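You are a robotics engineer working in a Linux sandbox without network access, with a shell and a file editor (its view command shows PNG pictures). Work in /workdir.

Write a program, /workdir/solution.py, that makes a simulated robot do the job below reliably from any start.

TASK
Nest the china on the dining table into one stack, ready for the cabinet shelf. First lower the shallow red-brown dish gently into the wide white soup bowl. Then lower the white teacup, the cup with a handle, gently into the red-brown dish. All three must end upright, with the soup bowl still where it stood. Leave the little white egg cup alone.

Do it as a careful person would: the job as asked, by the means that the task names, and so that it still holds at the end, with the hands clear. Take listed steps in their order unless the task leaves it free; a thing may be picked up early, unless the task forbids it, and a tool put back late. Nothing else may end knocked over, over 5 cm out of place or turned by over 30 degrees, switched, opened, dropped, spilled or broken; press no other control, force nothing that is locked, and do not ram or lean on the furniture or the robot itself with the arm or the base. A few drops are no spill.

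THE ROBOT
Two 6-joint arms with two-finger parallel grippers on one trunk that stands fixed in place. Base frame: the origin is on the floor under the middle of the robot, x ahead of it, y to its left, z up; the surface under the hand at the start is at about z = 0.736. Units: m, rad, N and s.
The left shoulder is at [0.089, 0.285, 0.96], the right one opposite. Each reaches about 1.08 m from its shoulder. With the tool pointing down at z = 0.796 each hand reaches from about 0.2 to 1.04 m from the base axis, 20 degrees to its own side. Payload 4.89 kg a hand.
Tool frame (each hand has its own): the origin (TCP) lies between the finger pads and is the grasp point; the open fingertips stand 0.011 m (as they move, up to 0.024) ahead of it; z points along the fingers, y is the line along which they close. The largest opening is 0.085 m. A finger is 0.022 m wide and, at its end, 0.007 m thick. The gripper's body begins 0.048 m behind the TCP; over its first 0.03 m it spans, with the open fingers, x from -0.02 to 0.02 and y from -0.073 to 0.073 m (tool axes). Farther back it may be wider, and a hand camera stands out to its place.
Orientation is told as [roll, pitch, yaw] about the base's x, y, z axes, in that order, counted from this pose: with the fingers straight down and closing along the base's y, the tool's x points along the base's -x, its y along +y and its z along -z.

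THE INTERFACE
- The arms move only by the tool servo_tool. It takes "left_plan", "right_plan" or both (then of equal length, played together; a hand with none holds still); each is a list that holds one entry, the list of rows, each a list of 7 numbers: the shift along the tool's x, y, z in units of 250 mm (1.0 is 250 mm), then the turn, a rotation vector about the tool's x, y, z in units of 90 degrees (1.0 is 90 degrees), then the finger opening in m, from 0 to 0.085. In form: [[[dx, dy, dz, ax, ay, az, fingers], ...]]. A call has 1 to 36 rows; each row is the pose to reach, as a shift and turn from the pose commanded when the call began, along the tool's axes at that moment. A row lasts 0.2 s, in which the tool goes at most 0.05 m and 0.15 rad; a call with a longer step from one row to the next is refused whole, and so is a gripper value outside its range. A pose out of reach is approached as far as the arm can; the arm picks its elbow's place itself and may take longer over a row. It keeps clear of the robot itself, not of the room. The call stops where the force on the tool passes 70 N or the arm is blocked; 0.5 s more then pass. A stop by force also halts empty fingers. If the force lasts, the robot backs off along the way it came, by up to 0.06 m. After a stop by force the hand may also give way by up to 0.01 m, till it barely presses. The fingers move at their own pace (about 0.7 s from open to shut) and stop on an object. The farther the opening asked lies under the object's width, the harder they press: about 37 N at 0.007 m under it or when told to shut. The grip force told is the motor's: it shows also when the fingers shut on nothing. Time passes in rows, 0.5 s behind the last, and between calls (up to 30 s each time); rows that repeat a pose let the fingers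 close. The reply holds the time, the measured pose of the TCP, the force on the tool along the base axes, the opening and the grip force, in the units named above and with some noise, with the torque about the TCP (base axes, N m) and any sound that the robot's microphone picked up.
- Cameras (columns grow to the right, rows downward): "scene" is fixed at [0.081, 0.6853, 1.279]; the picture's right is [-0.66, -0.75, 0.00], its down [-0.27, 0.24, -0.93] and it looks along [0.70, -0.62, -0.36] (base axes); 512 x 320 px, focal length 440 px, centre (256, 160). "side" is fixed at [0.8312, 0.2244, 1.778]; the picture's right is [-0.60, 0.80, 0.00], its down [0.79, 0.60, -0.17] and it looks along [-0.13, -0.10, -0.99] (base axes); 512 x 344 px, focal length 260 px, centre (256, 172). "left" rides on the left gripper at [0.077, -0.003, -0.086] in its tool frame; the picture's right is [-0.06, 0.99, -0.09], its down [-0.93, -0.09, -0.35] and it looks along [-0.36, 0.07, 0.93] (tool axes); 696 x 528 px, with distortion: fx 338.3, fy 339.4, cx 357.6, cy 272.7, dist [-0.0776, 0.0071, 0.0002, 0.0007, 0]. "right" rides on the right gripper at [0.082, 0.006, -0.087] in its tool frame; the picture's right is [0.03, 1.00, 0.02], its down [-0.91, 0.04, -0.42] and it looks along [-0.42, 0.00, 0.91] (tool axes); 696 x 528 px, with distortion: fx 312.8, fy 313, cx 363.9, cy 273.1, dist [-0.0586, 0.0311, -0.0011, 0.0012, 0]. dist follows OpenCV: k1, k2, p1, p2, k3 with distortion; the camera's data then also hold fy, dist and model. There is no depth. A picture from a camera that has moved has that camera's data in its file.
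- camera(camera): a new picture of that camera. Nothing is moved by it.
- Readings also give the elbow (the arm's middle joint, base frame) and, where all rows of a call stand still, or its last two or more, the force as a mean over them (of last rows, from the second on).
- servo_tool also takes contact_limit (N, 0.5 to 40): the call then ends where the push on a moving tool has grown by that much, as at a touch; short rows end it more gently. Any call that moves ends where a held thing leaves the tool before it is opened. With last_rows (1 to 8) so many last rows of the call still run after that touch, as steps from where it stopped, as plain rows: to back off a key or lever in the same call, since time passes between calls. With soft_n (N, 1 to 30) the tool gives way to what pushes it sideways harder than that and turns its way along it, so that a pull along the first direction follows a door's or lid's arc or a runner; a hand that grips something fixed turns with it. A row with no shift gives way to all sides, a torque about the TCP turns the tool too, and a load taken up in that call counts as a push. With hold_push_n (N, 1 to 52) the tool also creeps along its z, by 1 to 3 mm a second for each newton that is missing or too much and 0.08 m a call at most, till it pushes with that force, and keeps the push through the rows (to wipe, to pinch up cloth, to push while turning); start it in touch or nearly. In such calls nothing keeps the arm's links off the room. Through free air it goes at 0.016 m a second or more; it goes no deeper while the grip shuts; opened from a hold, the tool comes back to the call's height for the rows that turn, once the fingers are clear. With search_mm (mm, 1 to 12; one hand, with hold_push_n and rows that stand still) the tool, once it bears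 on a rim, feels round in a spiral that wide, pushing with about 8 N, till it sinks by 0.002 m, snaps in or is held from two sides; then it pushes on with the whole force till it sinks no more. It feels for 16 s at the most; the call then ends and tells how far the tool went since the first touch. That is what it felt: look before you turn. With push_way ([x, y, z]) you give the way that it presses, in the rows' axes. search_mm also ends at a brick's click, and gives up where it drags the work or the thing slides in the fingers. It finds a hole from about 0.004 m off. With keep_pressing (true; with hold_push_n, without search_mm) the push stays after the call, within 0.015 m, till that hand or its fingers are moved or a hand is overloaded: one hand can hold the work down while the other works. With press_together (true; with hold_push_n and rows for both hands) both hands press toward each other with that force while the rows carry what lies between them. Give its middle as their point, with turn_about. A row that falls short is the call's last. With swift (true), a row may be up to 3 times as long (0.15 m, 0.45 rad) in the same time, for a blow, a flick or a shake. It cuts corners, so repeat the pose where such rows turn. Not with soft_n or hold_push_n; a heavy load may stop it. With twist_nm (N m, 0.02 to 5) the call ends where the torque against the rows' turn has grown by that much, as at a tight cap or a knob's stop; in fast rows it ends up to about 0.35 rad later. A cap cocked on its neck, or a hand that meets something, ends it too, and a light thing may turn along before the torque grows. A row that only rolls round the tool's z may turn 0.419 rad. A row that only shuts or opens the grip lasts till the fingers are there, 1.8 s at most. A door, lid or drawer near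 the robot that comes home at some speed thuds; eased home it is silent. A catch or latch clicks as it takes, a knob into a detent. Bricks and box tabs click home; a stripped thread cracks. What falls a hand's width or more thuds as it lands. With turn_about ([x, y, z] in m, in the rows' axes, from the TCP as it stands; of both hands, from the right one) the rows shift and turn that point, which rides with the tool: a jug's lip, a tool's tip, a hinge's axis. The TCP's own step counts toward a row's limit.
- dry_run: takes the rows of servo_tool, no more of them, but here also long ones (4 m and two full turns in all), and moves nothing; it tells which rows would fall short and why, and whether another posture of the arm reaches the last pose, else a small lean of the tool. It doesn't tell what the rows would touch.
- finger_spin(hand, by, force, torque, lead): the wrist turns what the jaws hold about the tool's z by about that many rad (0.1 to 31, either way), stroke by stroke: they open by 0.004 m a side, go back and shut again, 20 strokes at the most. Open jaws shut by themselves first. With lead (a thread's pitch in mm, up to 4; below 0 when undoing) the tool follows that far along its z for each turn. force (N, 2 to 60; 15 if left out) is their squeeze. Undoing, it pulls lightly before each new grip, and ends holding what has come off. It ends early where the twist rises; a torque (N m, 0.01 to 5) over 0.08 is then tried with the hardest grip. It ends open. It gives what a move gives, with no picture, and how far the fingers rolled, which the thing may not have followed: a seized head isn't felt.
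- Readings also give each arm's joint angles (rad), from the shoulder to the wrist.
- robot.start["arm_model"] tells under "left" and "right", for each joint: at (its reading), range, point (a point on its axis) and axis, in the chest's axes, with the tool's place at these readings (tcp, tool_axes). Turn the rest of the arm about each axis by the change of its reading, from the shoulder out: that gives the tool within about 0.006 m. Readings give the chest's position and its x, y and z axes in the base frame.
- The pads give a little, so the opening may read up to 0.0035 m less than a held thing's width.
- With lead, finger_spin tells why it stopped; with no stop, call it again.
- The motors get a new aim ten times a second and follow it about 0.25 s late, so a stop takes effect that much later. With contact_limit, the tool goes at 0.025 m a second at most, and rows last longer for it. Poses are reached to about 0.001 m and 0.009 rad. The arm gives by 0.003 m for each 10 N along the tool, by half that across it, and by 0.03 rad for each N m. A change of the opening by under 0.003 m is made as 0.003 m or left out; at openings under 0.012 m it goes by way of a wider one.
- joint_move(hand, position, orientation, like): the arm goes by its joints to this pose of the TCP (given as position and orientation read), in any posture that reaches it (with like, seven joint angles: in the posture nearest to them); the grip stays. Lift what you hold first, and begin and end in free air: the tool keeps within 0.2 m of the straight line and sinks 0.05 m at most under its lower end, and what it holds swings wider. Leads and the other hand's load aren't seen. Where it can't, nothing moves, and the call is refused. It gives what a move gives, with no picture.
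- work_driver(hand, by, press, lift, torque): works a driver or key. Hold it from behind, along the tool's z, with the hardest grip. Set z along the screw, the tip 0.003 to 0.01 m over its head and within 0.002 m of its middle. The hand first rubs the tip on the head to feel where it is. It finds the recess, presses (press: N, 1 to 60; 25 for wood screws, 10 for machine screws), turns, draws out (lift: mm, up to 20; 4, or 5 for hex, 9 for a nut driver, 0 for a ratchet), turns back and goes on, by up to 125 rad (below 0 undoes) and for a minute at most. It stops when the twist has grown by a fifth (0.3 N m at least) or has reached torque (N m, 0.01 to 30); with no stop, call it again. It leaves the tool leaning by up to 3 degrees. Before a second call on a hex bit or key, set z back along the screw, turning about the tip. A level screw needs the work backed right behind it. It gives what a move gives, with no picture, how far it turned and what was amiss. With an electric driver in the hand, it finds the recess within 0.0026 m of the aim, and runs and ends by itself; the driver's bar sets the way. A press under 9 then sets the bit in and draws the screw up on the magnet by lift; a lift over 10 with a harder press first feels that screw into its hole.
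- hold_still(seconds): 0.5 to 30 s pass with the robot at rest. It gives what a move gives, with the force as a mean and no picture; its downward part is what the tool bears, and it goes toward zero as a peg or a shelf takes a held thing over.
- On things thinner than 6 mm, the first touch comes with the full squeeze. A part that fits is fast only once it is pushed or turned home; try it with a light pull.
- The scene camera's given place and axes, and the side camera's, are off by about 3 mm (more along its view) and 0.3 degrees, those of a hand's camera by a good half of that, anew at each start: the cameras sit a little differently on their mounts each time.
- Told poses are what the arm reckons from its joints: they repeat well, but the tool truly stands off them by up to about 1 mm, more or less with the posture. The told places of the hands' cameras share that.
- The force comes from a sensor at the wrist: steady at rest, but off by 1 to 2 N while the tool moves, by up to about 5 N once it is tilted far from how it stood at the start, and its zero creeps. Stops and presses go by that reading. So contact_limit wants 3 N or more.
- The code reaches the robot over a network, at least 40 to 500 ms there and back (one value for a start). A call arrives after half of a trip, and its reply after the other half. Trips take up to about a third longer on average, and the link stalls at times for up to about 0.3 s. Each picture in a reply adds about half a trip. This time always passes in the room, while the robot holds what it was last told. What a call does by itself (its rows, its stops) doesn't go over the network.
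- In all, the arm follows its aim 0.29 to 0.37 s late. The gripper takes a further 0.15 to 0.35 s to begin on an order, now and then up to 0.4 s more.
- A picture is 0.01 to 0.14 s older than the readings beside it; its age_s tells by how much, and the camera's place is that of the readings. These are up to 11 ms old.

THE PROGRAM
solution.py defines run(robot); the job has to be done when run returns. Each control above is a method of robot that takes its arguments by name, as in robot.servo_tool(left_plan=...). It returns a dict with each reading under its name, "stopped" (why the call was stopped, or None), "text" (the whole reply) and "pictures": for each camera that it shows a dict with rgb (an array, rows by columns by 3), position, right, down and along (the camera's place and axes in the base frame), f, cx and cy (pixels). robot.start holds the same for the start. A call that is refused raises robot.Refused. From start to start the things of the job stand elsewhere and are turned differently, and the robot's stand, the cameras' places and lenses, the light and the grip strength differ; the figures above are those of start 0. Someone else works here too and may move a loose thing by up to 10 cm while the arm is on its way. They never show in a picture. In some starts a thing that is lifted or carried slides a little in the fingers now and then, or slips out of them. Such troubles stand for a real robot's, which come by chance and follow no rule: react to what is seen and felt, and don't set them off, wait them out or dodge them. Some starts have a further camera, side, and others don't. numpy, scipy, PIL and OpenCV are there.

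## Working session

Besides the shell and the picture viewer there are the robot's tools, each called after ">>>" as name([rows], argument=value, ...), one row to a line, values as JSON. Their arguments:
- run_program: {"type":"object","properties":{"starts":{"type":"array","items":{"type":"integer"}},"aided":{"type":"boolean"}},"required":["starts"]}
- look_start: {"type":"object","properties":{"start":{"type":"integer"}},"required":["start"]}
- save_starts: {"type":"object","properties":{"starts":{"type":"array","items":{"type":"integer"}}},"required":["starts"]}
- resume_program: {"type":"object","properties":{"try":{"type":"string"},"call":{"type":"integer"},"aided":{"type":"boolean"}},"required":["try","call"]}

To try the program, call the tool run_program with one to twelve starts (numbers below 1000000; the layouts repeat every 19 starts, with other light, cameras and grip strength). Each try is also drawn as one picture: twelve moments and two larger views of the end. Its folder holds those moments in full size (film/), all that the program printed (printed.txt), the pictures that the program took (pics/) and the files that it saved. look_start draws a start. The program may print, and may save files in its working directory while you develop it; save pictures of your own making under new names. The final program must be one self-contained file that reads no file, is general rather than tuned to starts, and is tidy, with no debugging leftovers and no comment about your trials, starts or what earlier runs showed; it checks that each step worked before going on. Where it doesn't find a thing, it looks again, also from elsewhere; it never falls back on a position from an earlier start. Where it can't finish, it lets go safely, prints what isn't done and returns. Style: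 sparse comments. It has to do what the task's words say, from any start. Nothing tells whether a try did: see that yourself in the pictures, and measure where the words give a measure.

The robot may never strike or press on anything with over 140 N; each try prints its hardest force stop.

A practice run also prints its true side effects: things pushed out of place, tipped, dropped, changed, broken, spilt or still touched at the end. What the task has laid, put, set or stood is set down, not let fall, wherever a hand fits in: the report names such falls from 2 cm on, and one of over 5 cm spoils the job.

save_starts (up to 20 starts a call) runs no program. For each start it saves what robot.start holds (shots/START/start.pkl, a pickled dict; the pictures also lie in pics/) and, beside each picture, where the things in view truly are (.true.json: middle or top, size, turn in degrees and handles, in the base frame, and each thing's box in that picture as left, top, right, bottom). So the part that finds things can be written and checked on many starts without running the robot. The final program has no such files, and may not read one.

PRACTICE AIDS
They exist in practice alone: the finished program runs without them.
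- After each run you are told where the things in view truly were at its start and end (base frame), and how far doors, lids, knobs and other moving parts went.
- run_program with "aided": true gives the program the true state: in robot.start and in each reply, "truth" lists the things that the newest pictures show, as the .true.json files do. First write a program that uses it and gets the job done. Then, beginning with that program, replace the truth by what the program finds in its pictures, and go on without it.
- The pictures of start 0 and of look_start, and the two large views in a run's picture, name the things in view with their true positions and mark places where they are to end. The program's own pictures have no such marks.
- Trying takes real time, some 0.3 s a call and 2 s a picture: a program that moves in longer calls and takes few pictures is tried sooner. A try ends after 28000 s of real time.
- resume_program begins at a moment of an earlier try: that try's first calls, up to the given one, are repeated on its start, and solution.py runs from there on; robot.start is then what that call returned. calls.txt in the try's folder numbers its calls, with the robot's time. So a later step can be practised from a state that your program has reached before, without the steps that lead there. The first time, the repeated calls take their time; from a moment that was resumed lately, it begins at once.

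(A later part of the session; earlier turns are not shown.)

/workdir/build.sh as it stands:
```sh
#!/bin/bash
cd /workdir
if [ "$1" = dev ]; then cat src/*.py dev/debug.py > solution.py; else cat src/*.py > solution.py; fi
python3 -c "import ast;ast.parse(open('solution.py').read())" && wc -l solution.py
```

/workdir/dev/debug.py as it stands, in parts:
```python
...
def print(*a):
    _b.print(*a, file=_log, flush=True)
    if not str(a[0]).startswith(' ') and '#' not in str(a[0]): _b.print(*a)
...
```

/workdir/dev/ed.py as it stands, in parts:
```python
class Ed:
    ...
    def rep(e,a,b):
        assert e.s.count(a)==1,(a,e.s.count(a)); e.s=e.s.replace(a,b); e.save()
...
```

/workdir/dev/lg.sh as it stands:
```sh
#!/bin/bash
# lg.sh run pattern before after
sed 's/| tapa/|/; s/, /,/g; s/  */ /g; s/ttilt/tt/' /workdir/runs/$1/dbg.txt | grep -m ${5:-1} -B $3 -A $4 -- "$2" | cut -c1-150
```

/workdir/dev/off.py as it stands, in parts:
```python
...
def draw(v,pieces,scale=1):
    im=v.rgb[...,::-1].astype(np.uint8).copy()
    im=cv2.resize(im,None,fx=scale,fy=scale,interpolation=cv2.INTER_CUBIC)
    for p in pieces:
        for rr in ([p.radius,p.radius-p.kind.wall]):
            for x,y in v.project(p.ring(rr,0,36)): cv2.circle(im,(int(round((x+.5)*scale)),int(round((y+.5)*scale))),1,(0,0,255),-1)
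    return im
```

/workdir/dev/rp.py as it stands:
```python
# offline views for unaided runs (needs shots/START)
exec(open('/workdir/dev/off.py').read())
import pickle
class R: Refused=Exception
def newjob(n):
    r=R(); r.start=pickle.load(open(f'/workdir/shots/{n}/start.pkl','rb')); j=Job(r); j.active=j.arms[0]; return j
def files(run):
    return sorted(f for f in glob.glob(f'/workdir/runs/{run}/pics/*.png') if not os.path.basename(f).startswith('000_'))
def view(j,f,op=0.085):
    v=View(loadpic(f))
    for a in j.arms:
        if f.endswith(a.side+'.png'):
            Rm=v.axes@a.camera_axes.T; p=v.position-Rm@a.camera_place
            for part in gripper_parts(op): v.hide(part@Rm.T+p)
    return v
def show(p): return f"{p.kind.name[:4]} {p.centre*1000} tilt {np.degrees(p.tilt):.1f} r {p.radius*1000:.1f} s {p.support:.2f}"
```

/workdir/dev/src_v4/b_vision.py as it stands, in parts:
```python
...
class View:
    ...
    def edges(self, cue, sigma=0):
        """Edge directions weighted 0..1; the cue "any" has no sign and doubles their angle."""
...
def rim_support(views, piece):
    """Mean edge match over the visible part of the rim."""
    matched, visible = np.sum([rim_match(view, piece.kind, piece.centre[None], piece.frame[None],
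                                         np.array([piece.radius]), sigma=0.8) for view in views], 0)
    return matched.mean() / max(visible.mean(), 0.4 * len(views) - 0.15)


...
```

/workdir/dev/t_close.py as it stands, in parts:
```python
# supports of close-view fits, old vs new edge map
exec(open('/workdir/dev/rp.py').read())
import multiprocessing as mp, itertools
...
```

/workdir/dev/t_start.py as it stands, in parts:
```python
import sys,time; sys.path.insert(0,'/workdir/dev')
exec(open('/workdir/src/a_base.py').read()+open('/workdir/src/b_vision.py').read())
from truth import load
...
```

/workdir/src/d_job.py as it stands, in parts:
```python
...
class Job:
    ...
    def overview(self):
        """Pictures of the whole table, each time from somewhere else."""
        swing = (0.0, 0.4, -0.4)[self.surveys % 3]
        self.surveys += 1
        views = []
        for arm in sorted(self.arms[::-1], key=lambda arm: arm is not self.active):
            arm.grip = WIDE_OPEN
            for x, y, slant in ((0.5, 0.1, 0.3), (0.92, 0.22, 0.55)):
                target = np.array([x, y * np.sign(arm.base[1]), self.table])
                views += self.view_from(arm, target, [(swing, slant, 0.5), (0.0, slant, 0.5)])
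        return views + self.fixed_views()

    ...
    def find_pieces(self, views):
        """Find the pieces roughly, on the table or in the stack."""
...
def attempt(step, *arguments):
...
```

View /tmp/v.png

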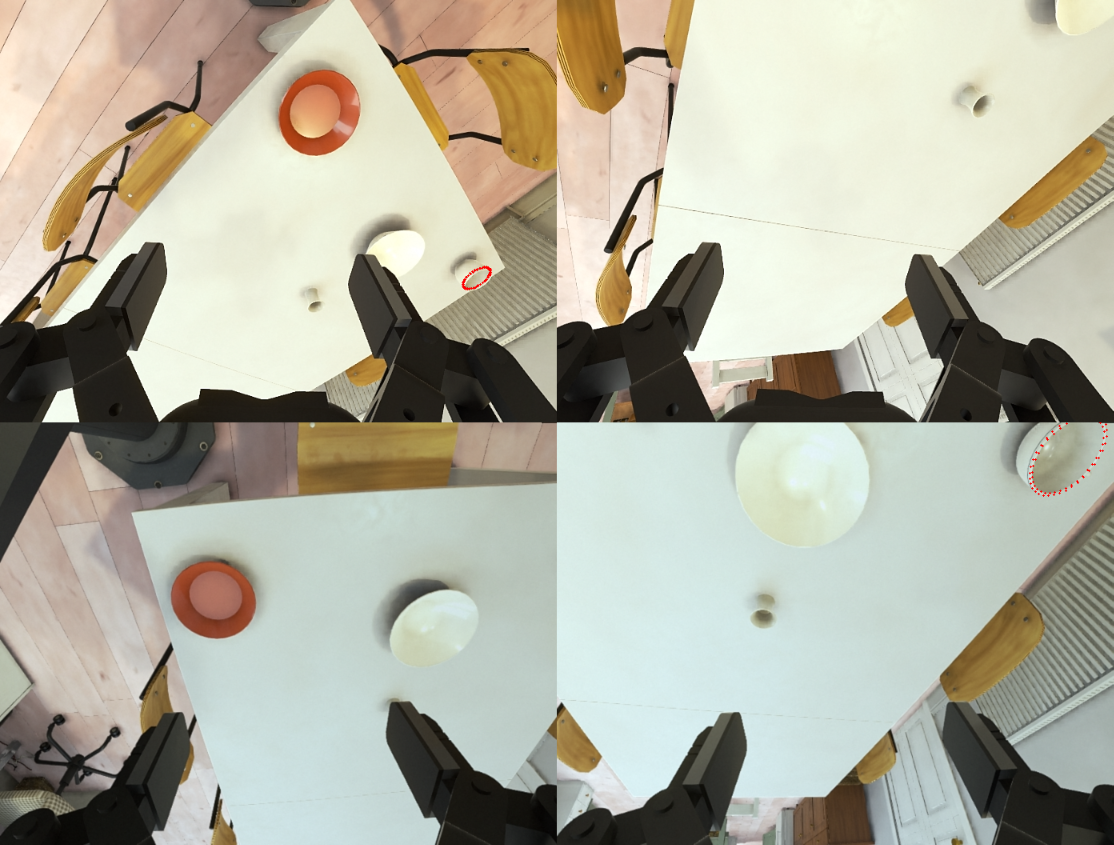

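```bash
cd /workdir; python3 - <<'E'
exec(open('dev/ed.py').read())
j=Ed('d_job.py')
j.rep("((0.5, 0.1, 0.3), (0.92, 0.22, 0.55))","((0.5, 0.1, 0.3), (0.92, 0.2, 0.55), (0.86, 0.48, 0.45))")
v=Ed('b_vision.py')
v.rep("0.4 * len(views) - 0.15","0.3 * len(views) - 0.05")
E
cat > dev/x_noside.py <<'E'
_fv = Job.fixed_views
def _fixed(self):
    self.fixed_cameras = ['scene']; return _fv(self)
Job.fixed_views = _fixed
E
./build.sh dev; cat dev/x_noside.py >> solution.py
```

```text
1261 solution.py
```

>>> run_program(starts=[111,108,107,19,27,30], aided=true)

```text
start 111: the program ran to its end; ended at 195 s after 107 calls; force stops 0; side effects: none; picture: runs/028_start111/film.png
truly, at the start (base frame, m): tapas dish middle [0.468, -0.019, 0.763], turned 161.0 degrees; soup bowl top [0.776, 0.232, 0.751], turned 58.0 degrees; teacup middle [0.875, 0.554, 0.777], turned 47.0 degrees; terracotta dish top [0.468, -0.019, 0.751], turned 161.0 degrees; soup bowl middle [0.776, 0.232, 0.772], turned 58.0 degrees
truly, at the end (base frame, m): tapas dish middle [0.776, 0.234, 0.784], turned 168.0 degrees; soup bowl top [0.776, 0.234, 0.751], turned 58.0 degrees; teacup middle [0.786, 0.241, 0.803], turned 49.0 degrees; terracotta dish top [0.776, 0.234, 0.772], turned 168.0 degrees
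Done: the dish stands in the soup bowl and the teacup in the dish.
END 195.4 tapa [0.776, 0.234, 0.784] t2 teac [0.786, 0.241, 0.803] t2 soup [0.776, 0.234, 0.772] t0

start 108: the program ran to its end; ended at 199 s after 105 calls; force stops 0; side effects: none; picture: runs/028_start108/film.png
truly, at the start (base frame, m): tapas dish middle [0.633, 0.049, 0.755], turned 59.0 degrees; soup bowl top [0.759, 0.229, 0.743], turned 42.0 degrees; teacup middle [0.983, 0.534, 0.769], turned 113.0 degrees; terracotta dish top [0.633, 0.049, 0.743], turned 59.0 degrees; soup bowl middle [0.759, 0.229, 0.764], turned 42.0 degrees
truly, at the end (base frame, m): tapas dish middle [0.759, 0.231, 0.776], turned 41.0 degrees; soup bowl top [0.758, 0.231, 0.743], turned 42.0 degrees; teacup middle [0.751, 0.237, 0.795], turned 111.0 degrees; terracotta dish top [0.76, 0.231, 0.764], turned 41.0 degrees
Done: the dish stands in the soup bowl and the teacup in the dish.
END 198.5 tapa [0.759, 0.231, 0.776] t3 teac [0.751, 0.237, 0.795] t3 soup [0.758, 0.231, 0.764] t0

start 107: the program ran to its end; ended at 298 s after 143 calls; force stops 0; side effects: none; picture: runs/028_start107/film.png
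truly, at the start (base frame, m): tapas dish middle [0.669, -0.094, 0.755], turned 32.0 degrees; soup bowl top [0.82, 0.067, 0.743], turned 41.0 degrees; teacup middle [1.006, 0.015, 0.769], turned -127.0 degrees; terracotta dish top [0.669, -0.094, 0.743], turned 32.0 degrees; soup bowl middle [0.82, 0.067, 0.764], turned 41.0 degrees
truly, at the end (base frame, m): tapas dish middle [0.82, 0.068, 0.776], turned 44.0 degrees; soup bowl top [0.819, 0.069, 0.743], turned 44.0 degrees; teacup middle [0.814, 0.061, 0.795], turned -123.0 degrees; terracotta dish top [0.82, 0.067, 0.764], turned 44.0 degrees
Trouble: the dish has moved.
Done: the dish stands in the soup bowl and the teacup in the dish.
END 298.2 tapa [0.82, 0.068, 0.776] t3 teac [0.814, 0.061, 0.795] t3 soup [0.819, 0.069, 0.764] t0

start 19: the program ran to its end; ended at 183 s after 105 calls; force stops 0; side effects: none; picture: runs/028_start19/film.png
truly, at the start (base frame, m): tapas dish middle [0.667, -0.042, 0.753], turned 40.0 degrees; soup bowl top [0.794, 0.139, 0.741], turned 55.0 degrees; teacup middle [0.998, 0.38, 0.767], turned -40.0 degrees; terracotta dish top [0.667, -0.042, 0.741], turned 40.0 degrees; soup bowl middle [0.794, 0.139, 0.762], turned 55.0 degrees
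truly, at the end (base frame, m): tapas dish middle [0.796, 0.138, 0.774], turned 51.0 degrees; soup bowl top [0.796, 0.136, 0.741], turned 52.0 degrees; teacup middle [0.805, 0.128, 0.793], turned -39.0 degrees; terracotta dish top [0.796, 0.138, 0.762], turned 51.0 degrees
Done: the dish stands in the soup bowl and the teacup in the dish.
END 183.2 tapa [0.796, 0.138, 0.774] t3 teac [0.805, 0.128, 0.793] t3 soup [0.796, 0.136, 0.762] t0

start 27: the program ran to its end; ended at 387 s after 179 calls; force stops 0; side effects: none; picture: runs/028_start27/film.png
truly, at the start (base frame, m): tapas dish middle [0.426, -0.133, 0.752], turned 42.0 degrees; soup bowl top [0.778, 0.076, 0.74], turned 35.0 degrees; teacup middle [0.998, 0.136, 0.766], turned 36.0 degrees; terracotta dish top [0.426, -0.133, 0.74], turned 42.0 degrees; soup bowl middle [0.778, 0.076, 0.761], turned 35.0 degrees
truly, at the end (base frame, m): tapas dish middle [0.778, 0.076, 0.774], turned 36.0 degrees; soup bowl top [0.778, 0.075, 0.74], turned 36.0 degrees; teacup middle [0.788, 0.08, 0.793], turned 23.0 degrees; terracotta dish top [0.778, 0.076, 0.762], turned 36.0 degrees
Trouble: the dish has moved.
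Trouble: the right arm was stopped: stopped in row 11 (right hand): the held thing left the tool; the commanded pose is now the measured one.
Done: the dish stands in the soup bowl and the teacup in the dish.
END 387.2 tapa [0.778, 0.076, 0.774] t1 teac [0.788, 0.08, 0.793] t1 soup [0.778, 0.075, 0.761] t0

start 30: the program ran to its end; ended at 333 s after 178 calls; force stops 0; side effects: none; picture: runs/028_start30/film.png
truly, at the start (base frame, m): tapas dish middle [0.426, -0.139, 0.764], turned 122.0 degrees; soup bowl top [0.776, 0.1, 0.752], turned 26.0 degrees; teacup middle [0.981, 0.38, 0.778], turned -170.0 degrees; terracotta dish top [0.426, -0.139, 0.752], turned 122.0 degrees; soup bowl middle [0.776, 0.1, 0.773], turned 26.0 degrees
truly, at the end (base frame, m): tapas dish middle [0.773, 0.101, 0.786], turned 159.0 degrees; soup bowl top [0.772, 0.101, 0.752], turned 25.0 degrees; teacup middle [0.762, 0.099, 0.805], turned -168.0 degrees; terracotta dish top [0.774, 0.1, 0.774], turned 159.0 degrees
Trouble: the dish has moved.
Trouble: the right arm was stopped: stopped in row 9 (right hand): the held thing left the tool; the commanded pose is now the measured one.
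Done: the dish stands in the soup bowl and the teacup in the dish.
END 332.8 tapa [0.773, 0.101, 0.786] t3 teac [0.762, 0.099, 0.805] t3 soup [0.772, 0.101, 0.773] t0
```

```bash
cd /workdir; for r in runs/028_*; do echo $r; grep " v7 " $r/dbg.txt | head -9 | sed -E 's/.*fit#[0-9]+ (....) v7 err (\[[^]]*\]).* s ([-0-9.]+) .*/\1 \2 \3/; s/.*fit#[0-9]+ (....) v7 at .* s ([-0-9.]+) .*/\1 ? \2/; s/  */ /g' | tr '\n' ';'; echo; done; dev/lg.sh 028_start27 "left the tool" 4 4; dev/lg.sh 028_start30 "left the tool" 4 4; rm -rf dev/src_v5; cp -r src dev/src_v5; ./build.sh
```

```text
runs/028_start107
dish [-0.3 -0.8 -3.8] 0.89;dish [-0.5 -0.8 -3.9] 0.89;soup [ 0.3 -1.8 -3.9] 0.53;soup [-0.7 -0.6 -2.3] 0.53;soup [ 0.2 -1.8 -4.6] 0.52;teac [ 2.3 -2.7 -1.6] 0.44;teac [ 1.8 -3.2 -1.4] 0.44;egg [ 1.2 -1.5 -1. ] 0.37;egg [-17.7 109.3 11.3] 0.07;
runs/028_start108
dish [ 0.4 -1.2 -3.2] 0.94;dish [ 0.5 -1.5 -3.9] 0.93;soup [ 0.9 -2.5 -3. ] 0.55;soup [-14. -3.1 13.1] 0.26;soup [ 1. -2.5 -3.1] 0.55;teac [ 2.2 -1.4 -1.9] 0.52;teac [ 1.8 -1.8 -1.6] 0.51;egg [ 2.1 -2.9 -0.4] 0.41;egg [304.6 407.9 4.7] 0.08;
runs/028_start111
dish [ 0.3 1.1 -2.7] 0.77;dish [ 0.3 1.1 -2.8] 0.77;soup [ 1.6 1.2 -2.8] 0.48;soup [ 1.6 1.2 -2.9] 0.48;soup [ 1.5 1.3 -2.8] 0.48;teac [-2.2 -1. 2.3] 0.31;teac [-10.9 -17.6 12.4] 0.23;egg [ 3.6 -0.3 -0.3] 0.39;egg [298.5 419.2 0.9] 0.21;
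runs/028_start19
dish [ 0.6 0. -6.5] 0.90;dish [ 1. 0.3 -6.6] 0.89;soup [ 0.1 -0.8 -5.1] 0.49;soup [-0.5 -0.9 -4.7] 0.48;soup [ 0.3 -0.9 -5.7] 0.48;teac [-3.9 1.3 2.7] 0.44;teac [ 4.1 18.7 -12. ] 0.12;egg ? 0.37;egg ? 0.07;
runs/028_start27
dish [-4.7 1.1 0.7] 0.80;dish [-4.5 1.3 1. ] 0.80;soup [ 0.4 -1.6 -2.4] 0.42;soup [-6.8 -1. 1.8] 0.33;soup [ 0.4 -1.7 -2.6] 0.42;teac [-1.3 -1.6 -0. ] 0.45;teac [-1.4 -1.5 0.3] 0.44;egg [-4.1 -1.3 0.4] 0.34;egg [-646.5 569.2 -11.4] 0.10;
runs/028_start30
dish [-0.4 0.6 -0.8] 0.88;dish [-0.6 0.7 -1.1] 0.87;soup [ 0.1 -1.7 -2.1] 0.53;soup [ 0.5 -2.7 -2. ] 0.48;soup [ 16. -3.8 -18.6] 0.23;teac [ 1.7 -0.6 0.5] 0.39;teac [ 1.6 -0.6 0.6] 0.39;egg [ 1.4 -3.9 -1. ] 0.37;egg [-526. 198.9 -3. ] 0.10;
 grip#68 0.0000 -> 0.0035 f 39.9 | [0.477,-0.109,0.756] t5 teac [0.998,0.136,0.766] t0 soup [0.778,0.076,0.761] t0
place #69 t=156.7 r op 0.0035 | [0.477,-0.11,0.833] t4 teac [0.998,0.136,0.766] t0 soup [0.778,0.076,0.761] t0
check_hold #69 t=156.7 r op 0.0035 | [0.477,-0.11,0.833] t4 teac [0.998,0.136,0.766] t0 soup [0.778,0.076,0.761] t0
 fit#70 dish v1 err [-3.8 2. 0.2] tt 4 tilt 4.6 r 71.1 s 0.97 d [-8.5 1.5 2.6]
 stop 71 stopped in row 11 (right hand): the held thing left the tool; the commanded pose is now the measured one
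Trouble: the right arm was stopped: stopped in row 11 (right hand): the held thing left the tool; the commanded pose is now the measured one.
recover #71 t=160.2 r op 0.0 | [0.608,-0.066,0.753] t1 teac [0.998,0.136,0.766] t0 soup [0.778,0.076,0.761] t0
survey #72 t=161.7 r op 0.0 | [0.608,-0.066,0.752] t0 teac [0.998,0.136,0.766] t0 soup [0.778,0.076,0.761] t0
 fit#86 dish v7 err [-2.5 -0.2 -0.7] tt 0 tilt 0.4 r 71.2 s 0.80 d [-0.5 -0.2 0.7]
 fit#62 dish v1 err [ 0.9 -0.3 -0.8] tt 0 tilt 0.2 r 70.7 s 0.95 d [0.5 0.3 0. ]
 fit#64 dish v1 err [ 1. -0.3 -0.8] tt 0 tilt 0.2 r 70.9 s 0.97 d [0. 0. 0.]
 fit#67 dish v1 err [ 1. -0.4 -0.8] tt 0 tilt 0.2 r 70.9 s 0.95 d [ 0.1 -0.1 0. ]
 grip#68 0.0000 -> 0.0078 f 35.2 | [0.477,-0.15,0.765] t1 teac [0.981,0.38,0.778] t0 soup [0.776,0.1,0.773] t0
 stop 69 stopped in row 9 (right hand): the held thing left the tool; the commanded pose is now the measured one
Trouble: the right arm was stopped: stopped in row 9 (right hand): the held thing left the tool; the commanded pose is now the measured one.
recover #69 t=135.3 r op 0.0 | [0.488,-0.154,0.764] t0 teac [0.981,0.38,0.778] t0 soup [0.776,0.1,0.773] t0
survey #70 t=136.6 r op 0.0 | [0.488,-0.154,0.764] t0 teac [0.981,0.38,0.778] t0 soup [0.776,0.1,0.773] t0
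 fit#84 dish v7 err [ 1.7 0.9 -2. ] tt 0 tilt 1.5 r 71.3 s 0.83 d [ 1.7 0.9 -1.3]
1174 solution.py
```

>>> run_program(starts=[114,115,116,117,118,119,120,121,122,123,124,125])

```text
start 114: the program ran to its end; ended at 182 s after 106 calls; force stops 0; side effects: none; picture: runs/029_start114/film.png
truly, at the start (base frame, m): tapas dish middle [0.667, -0.042, 0.753], turned 40.0 degrees; soup bowl top [0.794, 0.139, 0.741], turned 55.0 degrees; teacup middle [0.998, 0.38, 0.767], turned -40.0 degrees; terracotta dish top [0.667, -0.042, 0.741], turned 40.0 degrees; soup bowl middle [0.794, 0.139, 0.762], turned 55.0 degrees
truly, at the end (base frame, m): tapas dish middle [0.796, 0.136, 0.774], turned 51.0 degrees; soup bowl top [0.795, 0.135, 0.741], turned 52.0 degrees; teacup middle [0.805, 0.127, 0.793], turned -38.0 degrees; terracotta dish top [0.796, 0.136, 0.762], turned 51.0 degrees
Done: the dish stands in the soup bowl and the teacup in the dish.

start 115: the program ran to its end; ended at 296 s after 144 calls; force stops 0; side effects: none; picture: runs/029_start115/film.png
truly, at the start (base frame, m): tapas dish middle [0.492, -0.118, 0.762], turned 138.0 degrees; soup bowl top [0.823, 0.085, 0.75], turned 54.0 degrees; teacup middle [1.039, 0.13, 0.776], turned 57.0 degrees; terracotta dish top [0.492, -0.118, 0.75], turned 138.0 degrees; soup bowl middle [0.823, 0.085, 0.771], turned 54.0 degrees
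truly, at the end (base frame, m): tapas dish middle [0.823, 0.086, 0.782], turned 133.0 degrees; soup bowl top [0.823, 0.086, 0.75], turned 54.0 degrees; teacup middle [0.83, 0.095, 0.801], turned 54.0 degrees; terracotta dish top [0.823, 0.086, 0.77], turned 133.0 degrees
Trouble: the dish has moved.
Done: the dish stands in the soup bowl and the teacup in the dish.

start 116: the program ran to its end; ended at 219 s after 113 calls; force stops 0; side effects: none; picture: runs/029_start116/film.png
truly, at the start (base frame, m): tapas dish middle [0.47, -0.083, 0.754], turned 127.0 degrees; soup bowl top [0.809, 0.079, 0.742], turned 51.0 degrees; teacup middle [1.096, 0.319, 0.768], turned 112.0 degrees; terracotta dish top [0.47, -0.083, 0.742], turned 127.0 degrees
truly, at the end (base frame, m): tapas dish middle [0.808, 0.08, 0.774], turned 131.0 degrees; soup bowl top [0.807, 0.081, 0.742], turned 51.0 degrees; teacup middle [0.808, 0.091, 0.793], turned 85.0 degrees; terracotta dish top [0.808, 0.08, 0.762], turned 131.0 degrees
Done: the dish stands in the soup bowl and the teacup in the dish.

start 117: the program ran to its end; ended at 204 s after 111 calls; force stops 0; side effects: none; picture: runs/029_start117/film.png
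truly, at the start (base frame, m): tapas dish middle [0.406, -0.142, 0.752], turned 19.0 degrees; soup bowl top [0.766, 0.079, 0.74], turned 44.0 degrees; teacup middle [1.039, 0.34, 0.766], turned 62.0 degrees; terracotta dish top [0.406, -0.142, 0.74], turned 19.0 degrees; soup bowl middle [0.766, 0.079, 0.761], turned 44.0 degrees
truly, at the end (base frame, m): tapas dish middle [0.768, 0.078, 0.773], turned 48.0 degrees; soup bowl top [0.768, 0.078, 0.74], turned 45.0 degrees; teacup middle [0.77, 0.089, 0.792], turned 64.0 degrees; terracotta dish top [0.769, 0.078, 0.761], turned 48.0 degrees
Done: the dish stands in the soup bowl and the teacup in the dish.

start 118: the program ran to its end; ended at 237 s after 110 calls; force stops 0; side effects: none; picture: runs/029_start118/film.png
truly, at the start (base frame, m): tapas dish middle [0.515, -0.123, 0.758], turned -27.0 degrees; soup bowl top [0.796, 0.138, 0.746], turned 67.0 degrees; teacup middle [1.002, 0.224, 0.772], turned 47.0 degrees; terracotta dish top [0.515, -0.123, 0.746], turned -27.0 degrees; soup bowl middle [0.796, 0.138, 0.767], turned 67.0 degrees
truly, at the end (base frame, m): tapas dish middle [0.794, 0.138, 0.78], turned -23.0 degrees; soup bowl top [0.794, 0.139, 0.746], turned 67.0 degrees; teacup middle [0.8, 0.148, 0.799], turned 47.0 degrees; terracotta dish top [0.794, 0.138, 0.768], turned -23.0 degrees
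Done: the dish stands in the soup bowl and the teacup in the dish.

start 119: the program ran to its end; ended at 225 s after 116 calls; force stops 0; side effects: none; picture: runs/029_start119/film.png
truly, at the start (base frame, m): tapas dish middle [0.67, -0.118, 0.753], turned 57.0 degrees; soup bowl top [0.842, 0.049, 0.741], turned 27.0 degrees; teacup middle [1.001, -0.029, 0.767], turned 131.0 degrees; terracotta dish top [0.67, -0.118, 0.741], turned 57.0 degrees
truly, at the end (base frame, m): tapas dish middle [0.841, 0.051, 0.775], turned 71.0 degrees; soup bowl top [0.841, 0.051, 0.741], turned 27.0 degrees; teacup middle [0.836, 0.057, 0.794], turned 129.0 degrees; terracotta dish top [0.841, 0.05, 0.763], turned 71.0 degrees
Done: the dish stands in the soup bowl and the teacup in the dish.

start 120: the program ran to its end; ended at 291 s after 146 calls; force stops 0; side effects: none; picture: runs/029_start120/film.png
truly, at the start (base frame, m): tapas dish middle [0.624, 0.04, 0.752], turned 18.0 degrees; soup bowl top [0.847, 0.075, 0.74], turned 20.0 degrees; teacup middle [0.956, -0.089, 0.766], turned 89.0 degrees; terracotta dish top [0.624, 0.04, 0.74], turned 18.0 degrees; soup bowl middle [0.847, 0.075, 0.761], turned 20.0 degrees; egg cup middle [0.881, -0.155, 0.757], turned -32.0 degrees
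truly, at the end (base frame, m): tapas dish middle [0.846, 0.072, 0.774], turned 20.0 degrees; soup bowl top [0.846, 0.074, 0.74], turned 19.0 degrees; teacup middle [0.846, 0.088, 0.794], turned 89.0 degrees; terracotta dish top [0.846, 0.072, 0.762], turned 20.0 degrees
Trouble: the teacup has moved.
Done: the dish stands in the soup bowl and the teacup in the dish.

start 121: the program ran to its end; ended at 507 s after 222 calls; force stops 0; side effects: none; picture: runs/029_start121/film.png
truly, at the start (base frame, m): tapas dish middle [0.483, -0.155, 0.76], turned 33.0 degrees; soup bowl top [0.795, 0.104, 0.748], turned 50.0 degrees; teacup middle [1.029, 0.186, 0.774], turned 58.0 degrees; terracotta dish top [0.483, -0.155, 0.748], turned 33.0 degrees; soup bowl middle [0.795, 0.104, 0.769], turned 50.0 degrees
truly, at the end (base frame, m): tapas dish middle [0.483, -0.155, 0.76], turned 33.0 degrees; soup bowl top [0.795, 0.104, 0.748], turned 50.0 degrees; teacup middle [1.029, 0.186, 0.774], turned 58.0 degrees; terracotta dish top [0.483, -0.155, 0.748], turned 33.0 degrees
Trouble: the soup bowl is not where it was expected.
Trouble: the soup bowl is not where it was expected.
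Trouble: the soup bowl is not where it was expected.
Trouble: the soup bowl is not where it was expected.
Trouble: the soup bowl is not where it was expected.
Trouble: the soup bowl is not where it was expected.
Trouble: the soup bowl is not where it was expected.
Trouble: the soup bowl is not where it was expected.
Trouble: the soup bowl is not where it was expected.
Trouble: the soup bowl is not where it was expected.
Not done: the dish is not known to stand in the soup bowl.
Not done: the teacup is not known to stand in the dish.

start 122: the program ran to its end; ended at 288 s after 142 calls; force stops 0; side effects: none; picture: runs/029_start122/film.png
truly, at the start (base frame, m): tapas dish middle [0.426, -0.133, 0.752], turned 42.0 degrees; soup bowl top [0.778, 0.076, 0.74], turned 35.0 degrees; teacup middle [0.998, 0.136, 0.766], turned 36.0 degrees; terracotta dish top [0.426, -0.133, 0.74], turned 42.0 degrees; soup bowl middle [0.778, 0.076, 0.761], turned 35.0 degrees; egg cup middle [0.941, -0.102, 0.758], turned 99.0 degrees
truly, at the end (base frame, m): tapas dish middle [0.779, 0.076, 0.773], turned 46.0 degrees; soup bowl top [0.779, 0.076, 0.74], turned 35.0 degrees; teacup middle [0.782, 0.081, 0.792], turned 39.0 degrees; terracotta dish top [0.78, 0.077, 0.761], turned 46.0 degrees
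Trouble: the dish has moved.
Done: the dish stands in the soup bowl and the teacup in the dish.

start 123: the program ran to its end; ended at 201 s after 106 calls; force stops 0; side effects: none; picture: runs/029_start123/film.png
truly, at the start (base frame, m): tapas dish middle [0.6, -0.013, 0.756], turned 65.0 degrees; soup bowl top [0.757, 0.157, 0.743], turned 60.0 degrees; teacup middle [0.955, 0.42, 0.77], turned 51.0 degrees; terracotta dish top [0.6, -0.013, 0.743], turned 65.0 degrees; soup bowl middle [0.757, 0.157, 0.764], turned 60.0 degrees
truly, at the end (base frame, m): tapas dish middle [0.756, 0.156, 0.777], turned 59.0 degrees; soup bowl top [0.756, 0.155, 0.743], turned 61.0 degrees; teacup middle [0.764, 0.164, 0.796], turned 52.0 degrees; terracotta dish top [0.756, 0.156, 0.765], turned 59.0 degrees
Done: the dish stands in the soup bowl and the teacup in the dish.

start 124: the program ran to its end; ended at 217 s after 114 calls; force stops 0; side effects: none; picture: runs/029_start124/film.png
truly, at the start (base frame, m): tapas dish middle [0.48, -0.155, 0.759], turned 18.0 degrees; soup bowl top [0.842, 0.06, 0.747], turned 24.0 degrees; teacup middle [1.029, -0.013, 0.773], turned -62.0 degrees; terracotta dish top [0.48, -0.155, 0.747], turned 18.0 degrees; soup bowl middle [0.842, 0.06, 0.768], turned 24.0 degrees
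truly, at the end (base frame, m): tapas dish middle [0.841, 0.062, 0.781], turned 25.0 degrees; soup bowl top [0.84, 0.061, 0.747], turned 25.0 degrees; teacup middle [0.848, 0.052, 0.8], turned -61.0 degrees; terracotta dish top [0.841, 0.062, 0.769], turned 25.0 degrees
Done: the dish stands in the soup bowl and the teacup in the dish.

start 125: the program ran to its end; ended at 273 s after 144 calls; force stops 0; side effects: none; picture: runs/029_start125/film.png
truly, at the start (base frame, m): tapas dish middle [0.426, -0.139, 0.764], turned 122.0 degrees; soup bowl top [0.776, 0.1, 0.752], turned 26.0 degrees; teacup middle [0.981, 0.38, 0.778], turned -170.0 degrees; terracotta dish top [0.426, -0.139, 0.752], turned 122.0 degrees; soup bowl middle [0.776, 0.1, 0.773], turned 26.0 degrees
truly, at the end (base frame, m): tapas dish middle [0.777, 0.101, 0.786], turned 118.0 degrees; soup bowl top [0.775, 0.101, 0.752], turned 27.0 degrees; teacup middle [0.765, 0.097, 0.804], turned -172.0 degrees; terracotta dish top [0.777, 0.101, 0.774], turned 118.0 degrees
Trouble: the teacup has moved.
Done: the dish stands in the soup bowl and the teacup in the dish.
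```

>>> save_starts(starts=[113,114,115,116,117,118,119,120,121,122,123,124,125])

```text
shots/113: start.pkl, pics/000_scene.true.json, pics/000_right.true.json, pics/000_left.true.json, pics/000_side.true.json
shots/114: start.pkl, pics/000_scene.true.json, pics/000_right.true.json, pics/000_left.true.json, pics/000_side.true.json
shots/115: start.pkl, pics/000_scene.true.json, pics/000_right.true.json, pics/000_left.true.json, pics/000_side.true.json
shots/116: start.pkl, pics/000_scene.true.json, pics/000_right.true.json, pics/000_left.true.json, pics/000_side.true.json
shots/117: start.pkl, pics/000_scene.true.json, pics/000_right.true.json, pics/000_left.true.json, pics/000_side.true.json
shots/118: start.pkl, pics/000_scene.true.json, pics/000_right.true.json, pics/000_left.true.json, pics/000_side.true.json
shots/119: start.pkl, pics/000_scene.true.json, pics/000_right.true.json, pics/000_left.true.json, pics/000_side.true.json
shots/120: start.pkl, pics/000_scene.true.json, pics/000_right.true.json, pics/000_left.true.json, pics/000_side.true.json
shots/121: start.pkl, pics/000_scene.true.json, pics/000_right.true.json, pics/000_left.true.json, pics/000_side.true.json
shots/122: start.pkl, pics/000_scene.true.json, pics/000_right.true.json, pics/000_left.true.json, pics/000_side.true.json
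shots/123: start.pkl, pics/000_scene.true.json, pics/000_right.true.json, pics/000_left.true.json, pics/000_side.true.json
shots/124: start.pkl, pics/000_scene.true.json, pics/000_right.true.json, pics/000_left.true.json, pics/000_side.true.json
shots/125: start.pkl, pics/000_scene.true.json, pics/000_right.true.json, pics/000_left.true.json, pics/000_side.true.json
```

```bash
cd /workdir; cat > /tmp/a.py <<'E'
exec(open('/workdir/dev/rp.py').read())
j=newjob(121); F=files('029_start121')
_f=fit_rim; L=[]
def fit_rim(v,g,*a,**k):
    p=_f(v,g,*a,**k); L.append(p); print('  fit',len(v),show(p),'from',g.centre*1000,[round(float(rim_support([x],p)),2) for x in v]); return p
vs=[view(j,f) for f in F[:8]]
j.find_pieces(vs); print(j.table)
cv=[view(j,f) for f in F[8:11]]
j.close_views=lambda p:cv
attempt(j.inspect_stack)
def em(v): 
    e=np.linalg.norm(v.edges('any'),axis=2); return cv2.cvtColor((e*255).clip(0,255).astype(np.uint8),cv2.COLOR_GRAY2BGR)
cv2.imwrite('/tmp/v.png',cv2.resize(np.vstack([np.hstack([draw(v,L[-1:]) for v in cv]),np.hstack([em(v) for v in cv])]),None,fx=.75,fy=.75,interpolation=cv2.INTER_AREA))
E
python3 /tmp/a.py
```

```text
  fit 8 dish [ 482.5 -154.4  775.1] tilt 1.4 r 70.8 s 0.84 from [ 484. -156.  773.] [0.95, 0.0, 0.0, 0.89, 0.0, 0.0, 0.61, 0.9]
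  fit 8 dish [ 482.8 -153.1  776.9] tilt 3.4 r 70.6 s 0.80 from [ 480. -136.  785.] [0.87, 0.0, 0.0, 0.83, 0.0, 0.0, 0.63, 0.87]
  fit 8 soup [793.8 102.7 793. ] tilt 0.0 r 82.1 s 0.39 from [794. 102. 791.] [0.57, 0.39, 0.0, 0.29, 0.23, 0.37, 0.4, 0.51]
  fit 8 soup [793.2 105.2 795.8] tilt 0.0 r 81.5 s 0.35 from [784. 120. 803.] [0.31, 0.2, 0.0, 0.24, 0.23, 0.35, 0.5, 0.48]
  fit 8 soup [794.6 103.3 792.1] tilt 0.0 r 81.1 s 0.38 from [810. 116. 773.] [0.6, 0.37, 0.0, 0.27, 0.16, 0.32, 0.32, 0.57]
  fit 8 teac [1023.7  173.1  804.8] tilt 0.0 r 41.2 s 0.53 from [1026.  176.  803.] [0.31, 0.56, 0.0, 0.0, 0.36, 0.64, 0.53, 0.58]
  fit 8 teac [1023.6  173.1  804.9] tilt 0.0 r 41.1 s 0.53 from [1006.  172.  809.] [0.31, 0.56, 0.0, 0.0, 0.35, 0.64, 0.54, 0.57]
  fit 8 egg  [970.5 -61.6 792.5] tilt 0.0 r 22.5 s 0.33 from [968. -62. 793.] [0.41, 0.36, 0.25, 0.17, 0.17, 0.23, 0.44, 0.43]
  fit 8 egg  [321.1  55.8 786.3] tilt 0.0 r 19.9 s 0.10 from [322.  58. 787.] [0.04, 0.0, 0.0, 0.12, 0.0, 0.0, 0.2, -0.02]
0.7419921249796688
  fit 3 soup [793.9 103.  790.8] tilt 0.0 r 82.1 s 0.15 from [793.8 102.7 793. ] [0.15, 0.27, 0.04]
  fit 3 soup [793.9 102.9 790.6] tilt 0.0 r 82.1 s 0.15 from [793.9 103.  790.8] [0.15, 0.27, 0.04]
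Trouble: the soup bowl is not where it was expected.
```

View /tmp/v.png

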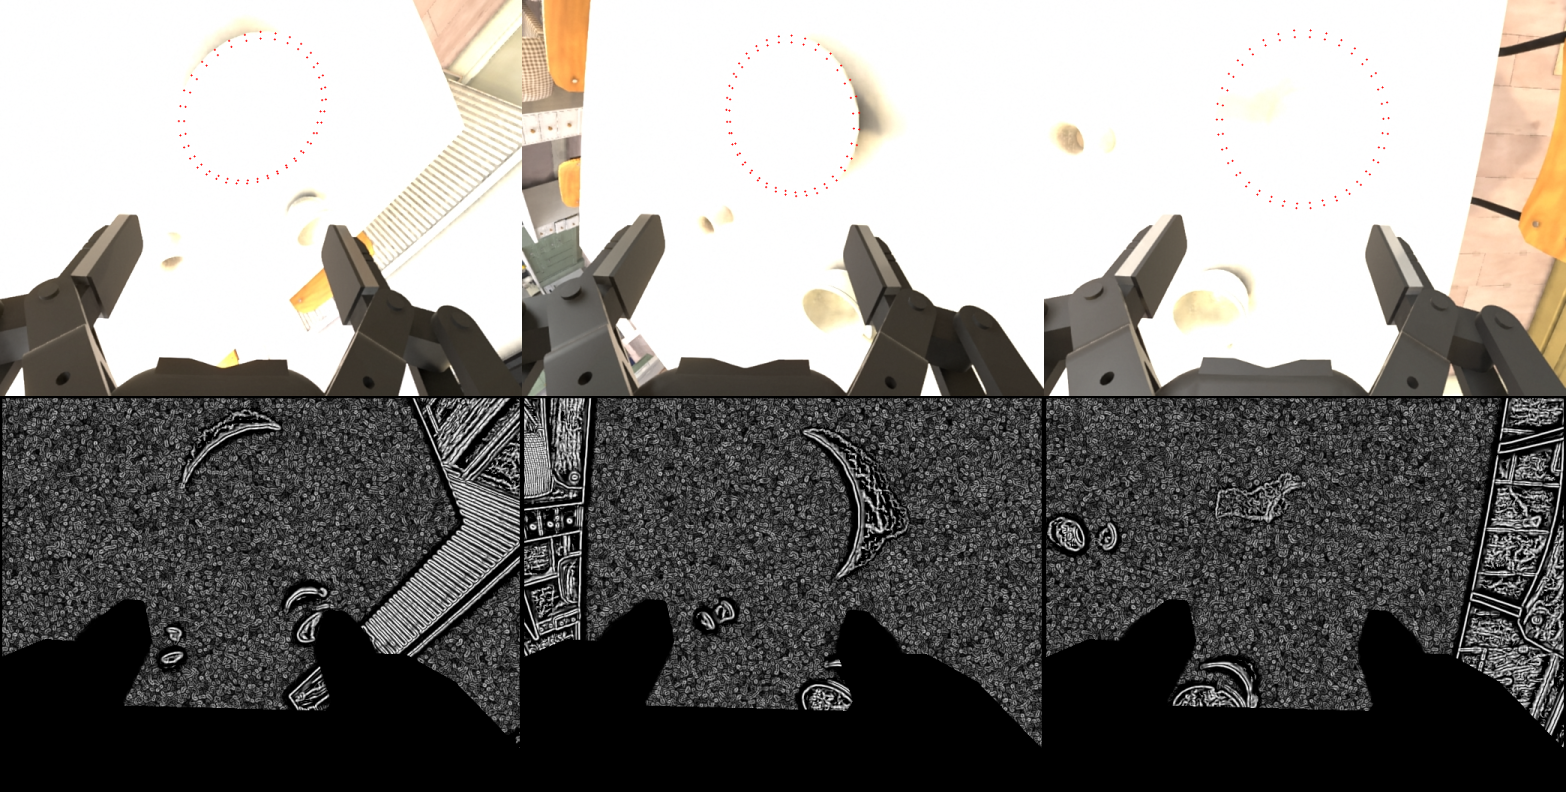

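>>> save_starts(starts=[200,201,202,203,204,205,206,207,208,209,210,211,212,213,214,215,216,217,218,219])

```text
shots/200: start.pkl, pics/000_scene.true.json, pics/000_right.true.json, pics/000_left.true.json, pics/000_side.true.json
shots/201: start.pkl, pics/000_scene.true.json, pics/000_right.true.json, pics/000_left.true.json, pics/000_side.true.json
shots/202: start.pkl, pics/000_scene.true.json, pics/000_right.true.json, pics/000_left.true.json, pics/000_side.true.json
shots/203: start.pkl, pics/000_scene.true.json, pics/000_right.true.json, pics/000_left.true.json, pics/000_side.true.json
shots/204: start.pkl, pics/000_scene.true.json, pics/000_right.true.json, pics/000_left.true.json, pics/000_side.true.json
shots/205: start.pkl, pics/000_scene.true.json, pics/000_right.true.json, pics/000_left.true.json, pics/000_side.true.json
shots/206: start.pkl, pics/000_scene.true.json, pics/000_right.true.json, pics/000_left.true.json, pics/000_side.true.json
shots/207: start.pkl, pics/000_scene.true.json, pics/000_right.true.json, pics/000_left.true.json, pics/000_side.true.json
shots/208: start.pkl, pics/000_scene.true.json, pics/000_right.true.json, pics/000_left.true.json, pics/000_side.true.json
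shots/209: start.pkl, pics/000_scene.true.json, pics/000_right.true.json, pics/000_left.true.json, pics/000_side.true.json
shots/210: start.pkl, pics/000_scene.true.json, pics/000_right.true.json, pics/000_left.true.json, pics/000_side.true.json
shots/211: start.pkl, pics/000_scene.true.json, pics/000_right.true.json, pics/000_left.true.json, pics/000_side.true.json
shots/212: start.pkl, pics/000_scene.true.json, pics/000_right.true.json, pics/000_left.true.json, pics/000_side.true.json
shots/213: start.pkl, pics/000_scene.true.json, pics/000_right.true.json, pics/000_left.true.json, pics/000_side.true.json
shots/214: start.pkl, pics/000_scene.true.json, pics/000_right.true.json, pics/000_left.true.json, pics/000_side.true.json
shots/215: start.pkl, pics/000_scene.true.json, pics/000_right.true.json, pics/000_left.true.json, pics/000_side.true.json
shots/216: start.pkl, pics/000_scene.true.json, pics/000_right.true.json, pics/000_left.true.json, pics/000_side.true.json
shots/217: start.pkl, pics/000_scene.true.json, pics/000_right.true.json, pics/000_left.true.json, pics/000_side.true.json
shots/218: start.pkl, pics/000_scene.true.json, pics/000_right.true.json, pics/000_left.true.json, pics/000_side.true.json
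shots/219: start.pkl, pics/000_scene.true.json, pics/000_right.true.json, pics/000_left.true.json, pics/000_side.true.json
```

>>> save_starts(starts=[220,221,222,223,224,225,226,227,228,229,230,231,232,233,234,235,236,237,238,239])

```text
shots/220: start.pkl, pics/000_scene.true.json, pics/000_right.true.json, pics/000_left.true.json, pics/000_side.true.json
shots/221: start.pkl, pics/000_scene.true.json, pics/000_right.true.json, pics/000_left.true.json, pics/000_side.true.json
shots/222: start.pkl, pics/000_scene.true.json, pics/000_right.true.json, pics/000_left.true.json, pics/000_side.true.json
shots/223: start.pkl, pics/000_scene.true.json, pics/000_right.true.json, pics/000_left.true.json, pics/000_side.true.json
shots/224: start.pkl, pics/000_scene.true.json, pics/000_right.true.json, pics/000_left.true.json, pics/000_side.true.json
shots/225: start.pkl, pics/000_scene.true.json, pics/000_right.true.json, pics/000_left.true.json, pics/000_side.true.json
shots/226: start.pkl, pics/000_scene.true.json, pics/000_right.true.json, pics/000_left.true.json, pics/000_side.true.json
shots/227: start.pkl, pics/000_scene.true.json, pics/000_right.true.json, pics/000_left.true.json, pics/000_side.true.json
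shots/228: start.pkl, pics/000_scene.true.json, pics/000_right.true.json, pics/000_left.true.json, pics/000_side.true.json
shots/229: start.pkl, pics/000_scene.true.json, pics/000_right.true.json, pics/000_left.true.json, pics/000_side.true.json
shots/230: start.pkl, pics/000_scene.true.json, pics/000_right.true.json, pics/000_left.true.json, pics/000_side.true.json
shots/231: start.pkl, pics/000_scene.true.json, pics/000_right.true.json, pics/000_left.true.json, pics/000_side.true.json
shots/232: start.pkl, pics/000_scene.true.json, pics/000_right.true.json, pics/000_left.true.json, pics/000_side.true.json
shots/233: start.pkl, pics/000_scene.true.json, pics/000_right.true.json, pics/000_left.true.json, pics/000_side.true.json
shots/234: start.pkl, pics/000_scene.true.json, pics/000_right.true.json, pics/000_left.true.json, pics/000_side.true.json
shots/235: start.pkl, pics/000_scene.true.json, pics/000_right.true.json, pics/000_left.true.json, pics/000_side.true.json
shots/236: start.pkl, pics/000_scene.true.json, pics/000_right.true.json, pics/000_left.true.json, pics/000_side.true.json
shots/237: start.pkl, pics/000_scene.true.json, pics/000_right.true.json, pics/000_left.true.json, pics/000_side.true.json
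shots/238: start.pkl, pics/000_scene.true.json, pics/000_right.true.json, pics/000_left.true.json, pics/000_side.true.json
shots/239: start.pkl, pics/000_scene.true.json, pics/000_right.true.json, pics/000_left.true.json, pics/000_side.true.json
```

>>> save_starts(starts=[240,241,242,243,244,245,246,247,248,249,250,251,252,253,254,255,256,257,258,259])

```text
shots/240: start.pkl, pics/000_scene.true.json, pics/000_right.true.json, pics/000_left.true.json, pics/000_side.true.json
shots/241: start.pkl, pics/000_scene.true.json, pics/000_right.true.json, pics/000_left.true.json, pics/000_side.true.json
shots/242: start.pkl, pics/000_scene.true.json, pics/000_right.true.json, pics/000_left.true.json, pics/000_side.true.json
shots/243: start.pkl, pics/000_scene.true.json, pics/000_right.true.json, pics/000_left.true.json, pics/000_side.true.json
shots/244: start.pkl, pics/000_scene.true.json, pics/000_right.true.json, pics/000_left.true.json, pics/000_side.true.json
shots/245: start.pkl, pics/000_scene.true.json, pics/000_right.true.json, pics/000_left.true.json, pics/000_side.true.json
shots/246: start.pkl, pics/000_scene.true.json, pics/000_right.true.json, pics/000_left.true.json, pics/000_side.true.json
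shots/247: start.pkl, pics/000_scene.true.json, pics/000_right.true.json, pics/000_left.true.json, pics/000_side.true.json
shots/248: start.pkl, pics/000_scene.true.json, pics/000_right.true.json, pics/000_left.true.json, pics/000_side.true.json
shots/249: start.pkl, pics/000_scene.true.json, pics/000_right.true.json, pics/000_left.true.json, pics/000_side.true.json
shots/250: start.pkl, pics/000_scene.true.json, pics/000_right.true.json, pics/000_left.true.json, pics/000_side.true.json
shots/251: start.pkl, pics/000_scene.true.json, pics/000_right.true.json, pics/000_left.true.json, pics/000_side.true.json
shots/252: start.pkl, pics/000_scene.true.json, pics/000_right.true.json, pics/000_left.true.json, pics/000_side.true.json
shots/253: start.pkl, pics/000_scene.true.json, pics/000_right.true.json, pics/000_left.true.json, pics/000_side.true.json
shots/254: start.pkl, pics/000_scene.true.json, pics/000_right.true.json, pics/000_left.true.json, pics/000_side.true.json
shots/255: start.pkl, pics/000_scene.true.json, pics/000_right.true.json, pics/000_left.true.json, pics/000_side.true.json
shots/256: start.pkl, pics/000_scene.true.json, pics/000_right.true.json, pics/000_left.true.json, pics/000_side.true.json
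shots/257: start.pkl, pics/000_scene.true.json, pics/000_right.true.json, pics/000_left.true.json, pics/000_side.true.json
shots/258: start.pkl, pics/000_scene.true.json, pics/000_right.true.json, pics/000_left.true.json, pics/000_side.true.json
shots/259: start.pkl, pics/000_scene.true.json, pics/000_right.true.json, pics/000_left.true.json, pics/000_side.true.json
```

>>> save_starts(starts=[260,261,262,263,264,265,266,267,268,269,270,271,272,273,274,275,276,277,278,279])

```text
shots/260: start.pkl, pics/000_scene.true.json, pics/000_right.true.json, pics/000_left.true.json, pics/000_side.true.json
shots/261: start.pkl, pics/000_scene.true.json, pics/000_right.true.json, pics/000_left.true.json, pics/000_side.true.json
shots/262: start.pkl, pics/000_scene.true.json, pics/000_right.true.json, pics/000_left.true.json, pics/000_side.true.json
shots/263: start.pkl, pics/000_scene.true.json, pics/000_right.true.json, pics/000_left.true.json, pics/000_side.true.json
shots/264: start.pkl, pics/000_scene.true.json, pics/000_right.true.json, pics/000_left.true.json, pics/000_side.true.json
shots/265: start.pkl, pics/000_scene.true.json, pics/000_right.true.json, pics/000_left.true.json, pics/000_side.true.json
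shots/266: start.pkl, pics/000_scene.true.json, pics/000_right.true.json, pics/000_left.true.json, pics/000_side.true.json
shots/267: start.pkl, pics/000_scene.true.json, pics/000_right.true.json, pics/000_left.true.json, pics/000_side.true.json
shots/268: start.pkl, pics/000_scene.true.json, pics/000_right.true.json, pics/000_left.true.json, pics/000_side.true.json
shots/269: start.pkl, pics/000_scene.true.json, pics/000_right.true.json, pics/000_left.true.json, pics/000_side.true.json
shots/270: start.pkl, pics/000_scene.true.json, pics/000_right.true.json, pics/000_left.true.json, pics/000_side.true.json
shots/271: start.pkl, pics/000_scene.true.json, pics/000_right.true.json, pics/000_left.true.json, pics/000_side.true.json
shots/272: start.pkl, pics/000_scene.true.json, pics/000_right.true.json, pics/000_left.true.json, pics/000_side.true.json
shots/273: start.pkl, pics/000_scene.true.json, pics/000_right.true.json, pics/000_left.true.json, pics/000_side.true.json
shots/274: start.pkl, pics/000_scene.true.json, pics/000_right.true.json, pics/000_left.true.json, pics/000_side.true.json
shots/275: start.pkl, pics/000_scene.true.json, pics/000_right.true.json, pics/000_left.true.json, pics/000_side.true.json
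shots/276: start.pkl, pics/000_scene.true.json, pics/000_right.true.json, pics/000_left.true.json, pics/000_side.true.json
shots/277: start.pkl, pics/000_scene.true.json, pics/000_right.true.json, pics/000_left.true.json, pics/000_side.true.json
shots/278: start.pkl, pics/000_scene.true.json, pics/000_right.true.json, pics/000_left.true.json, pics/000_side.true.json
shots/279: start.pkl, pics/000_scene.true.json, pics/000_right.true.json, pics/000_left.true.json, pics/000_side.true.json
```

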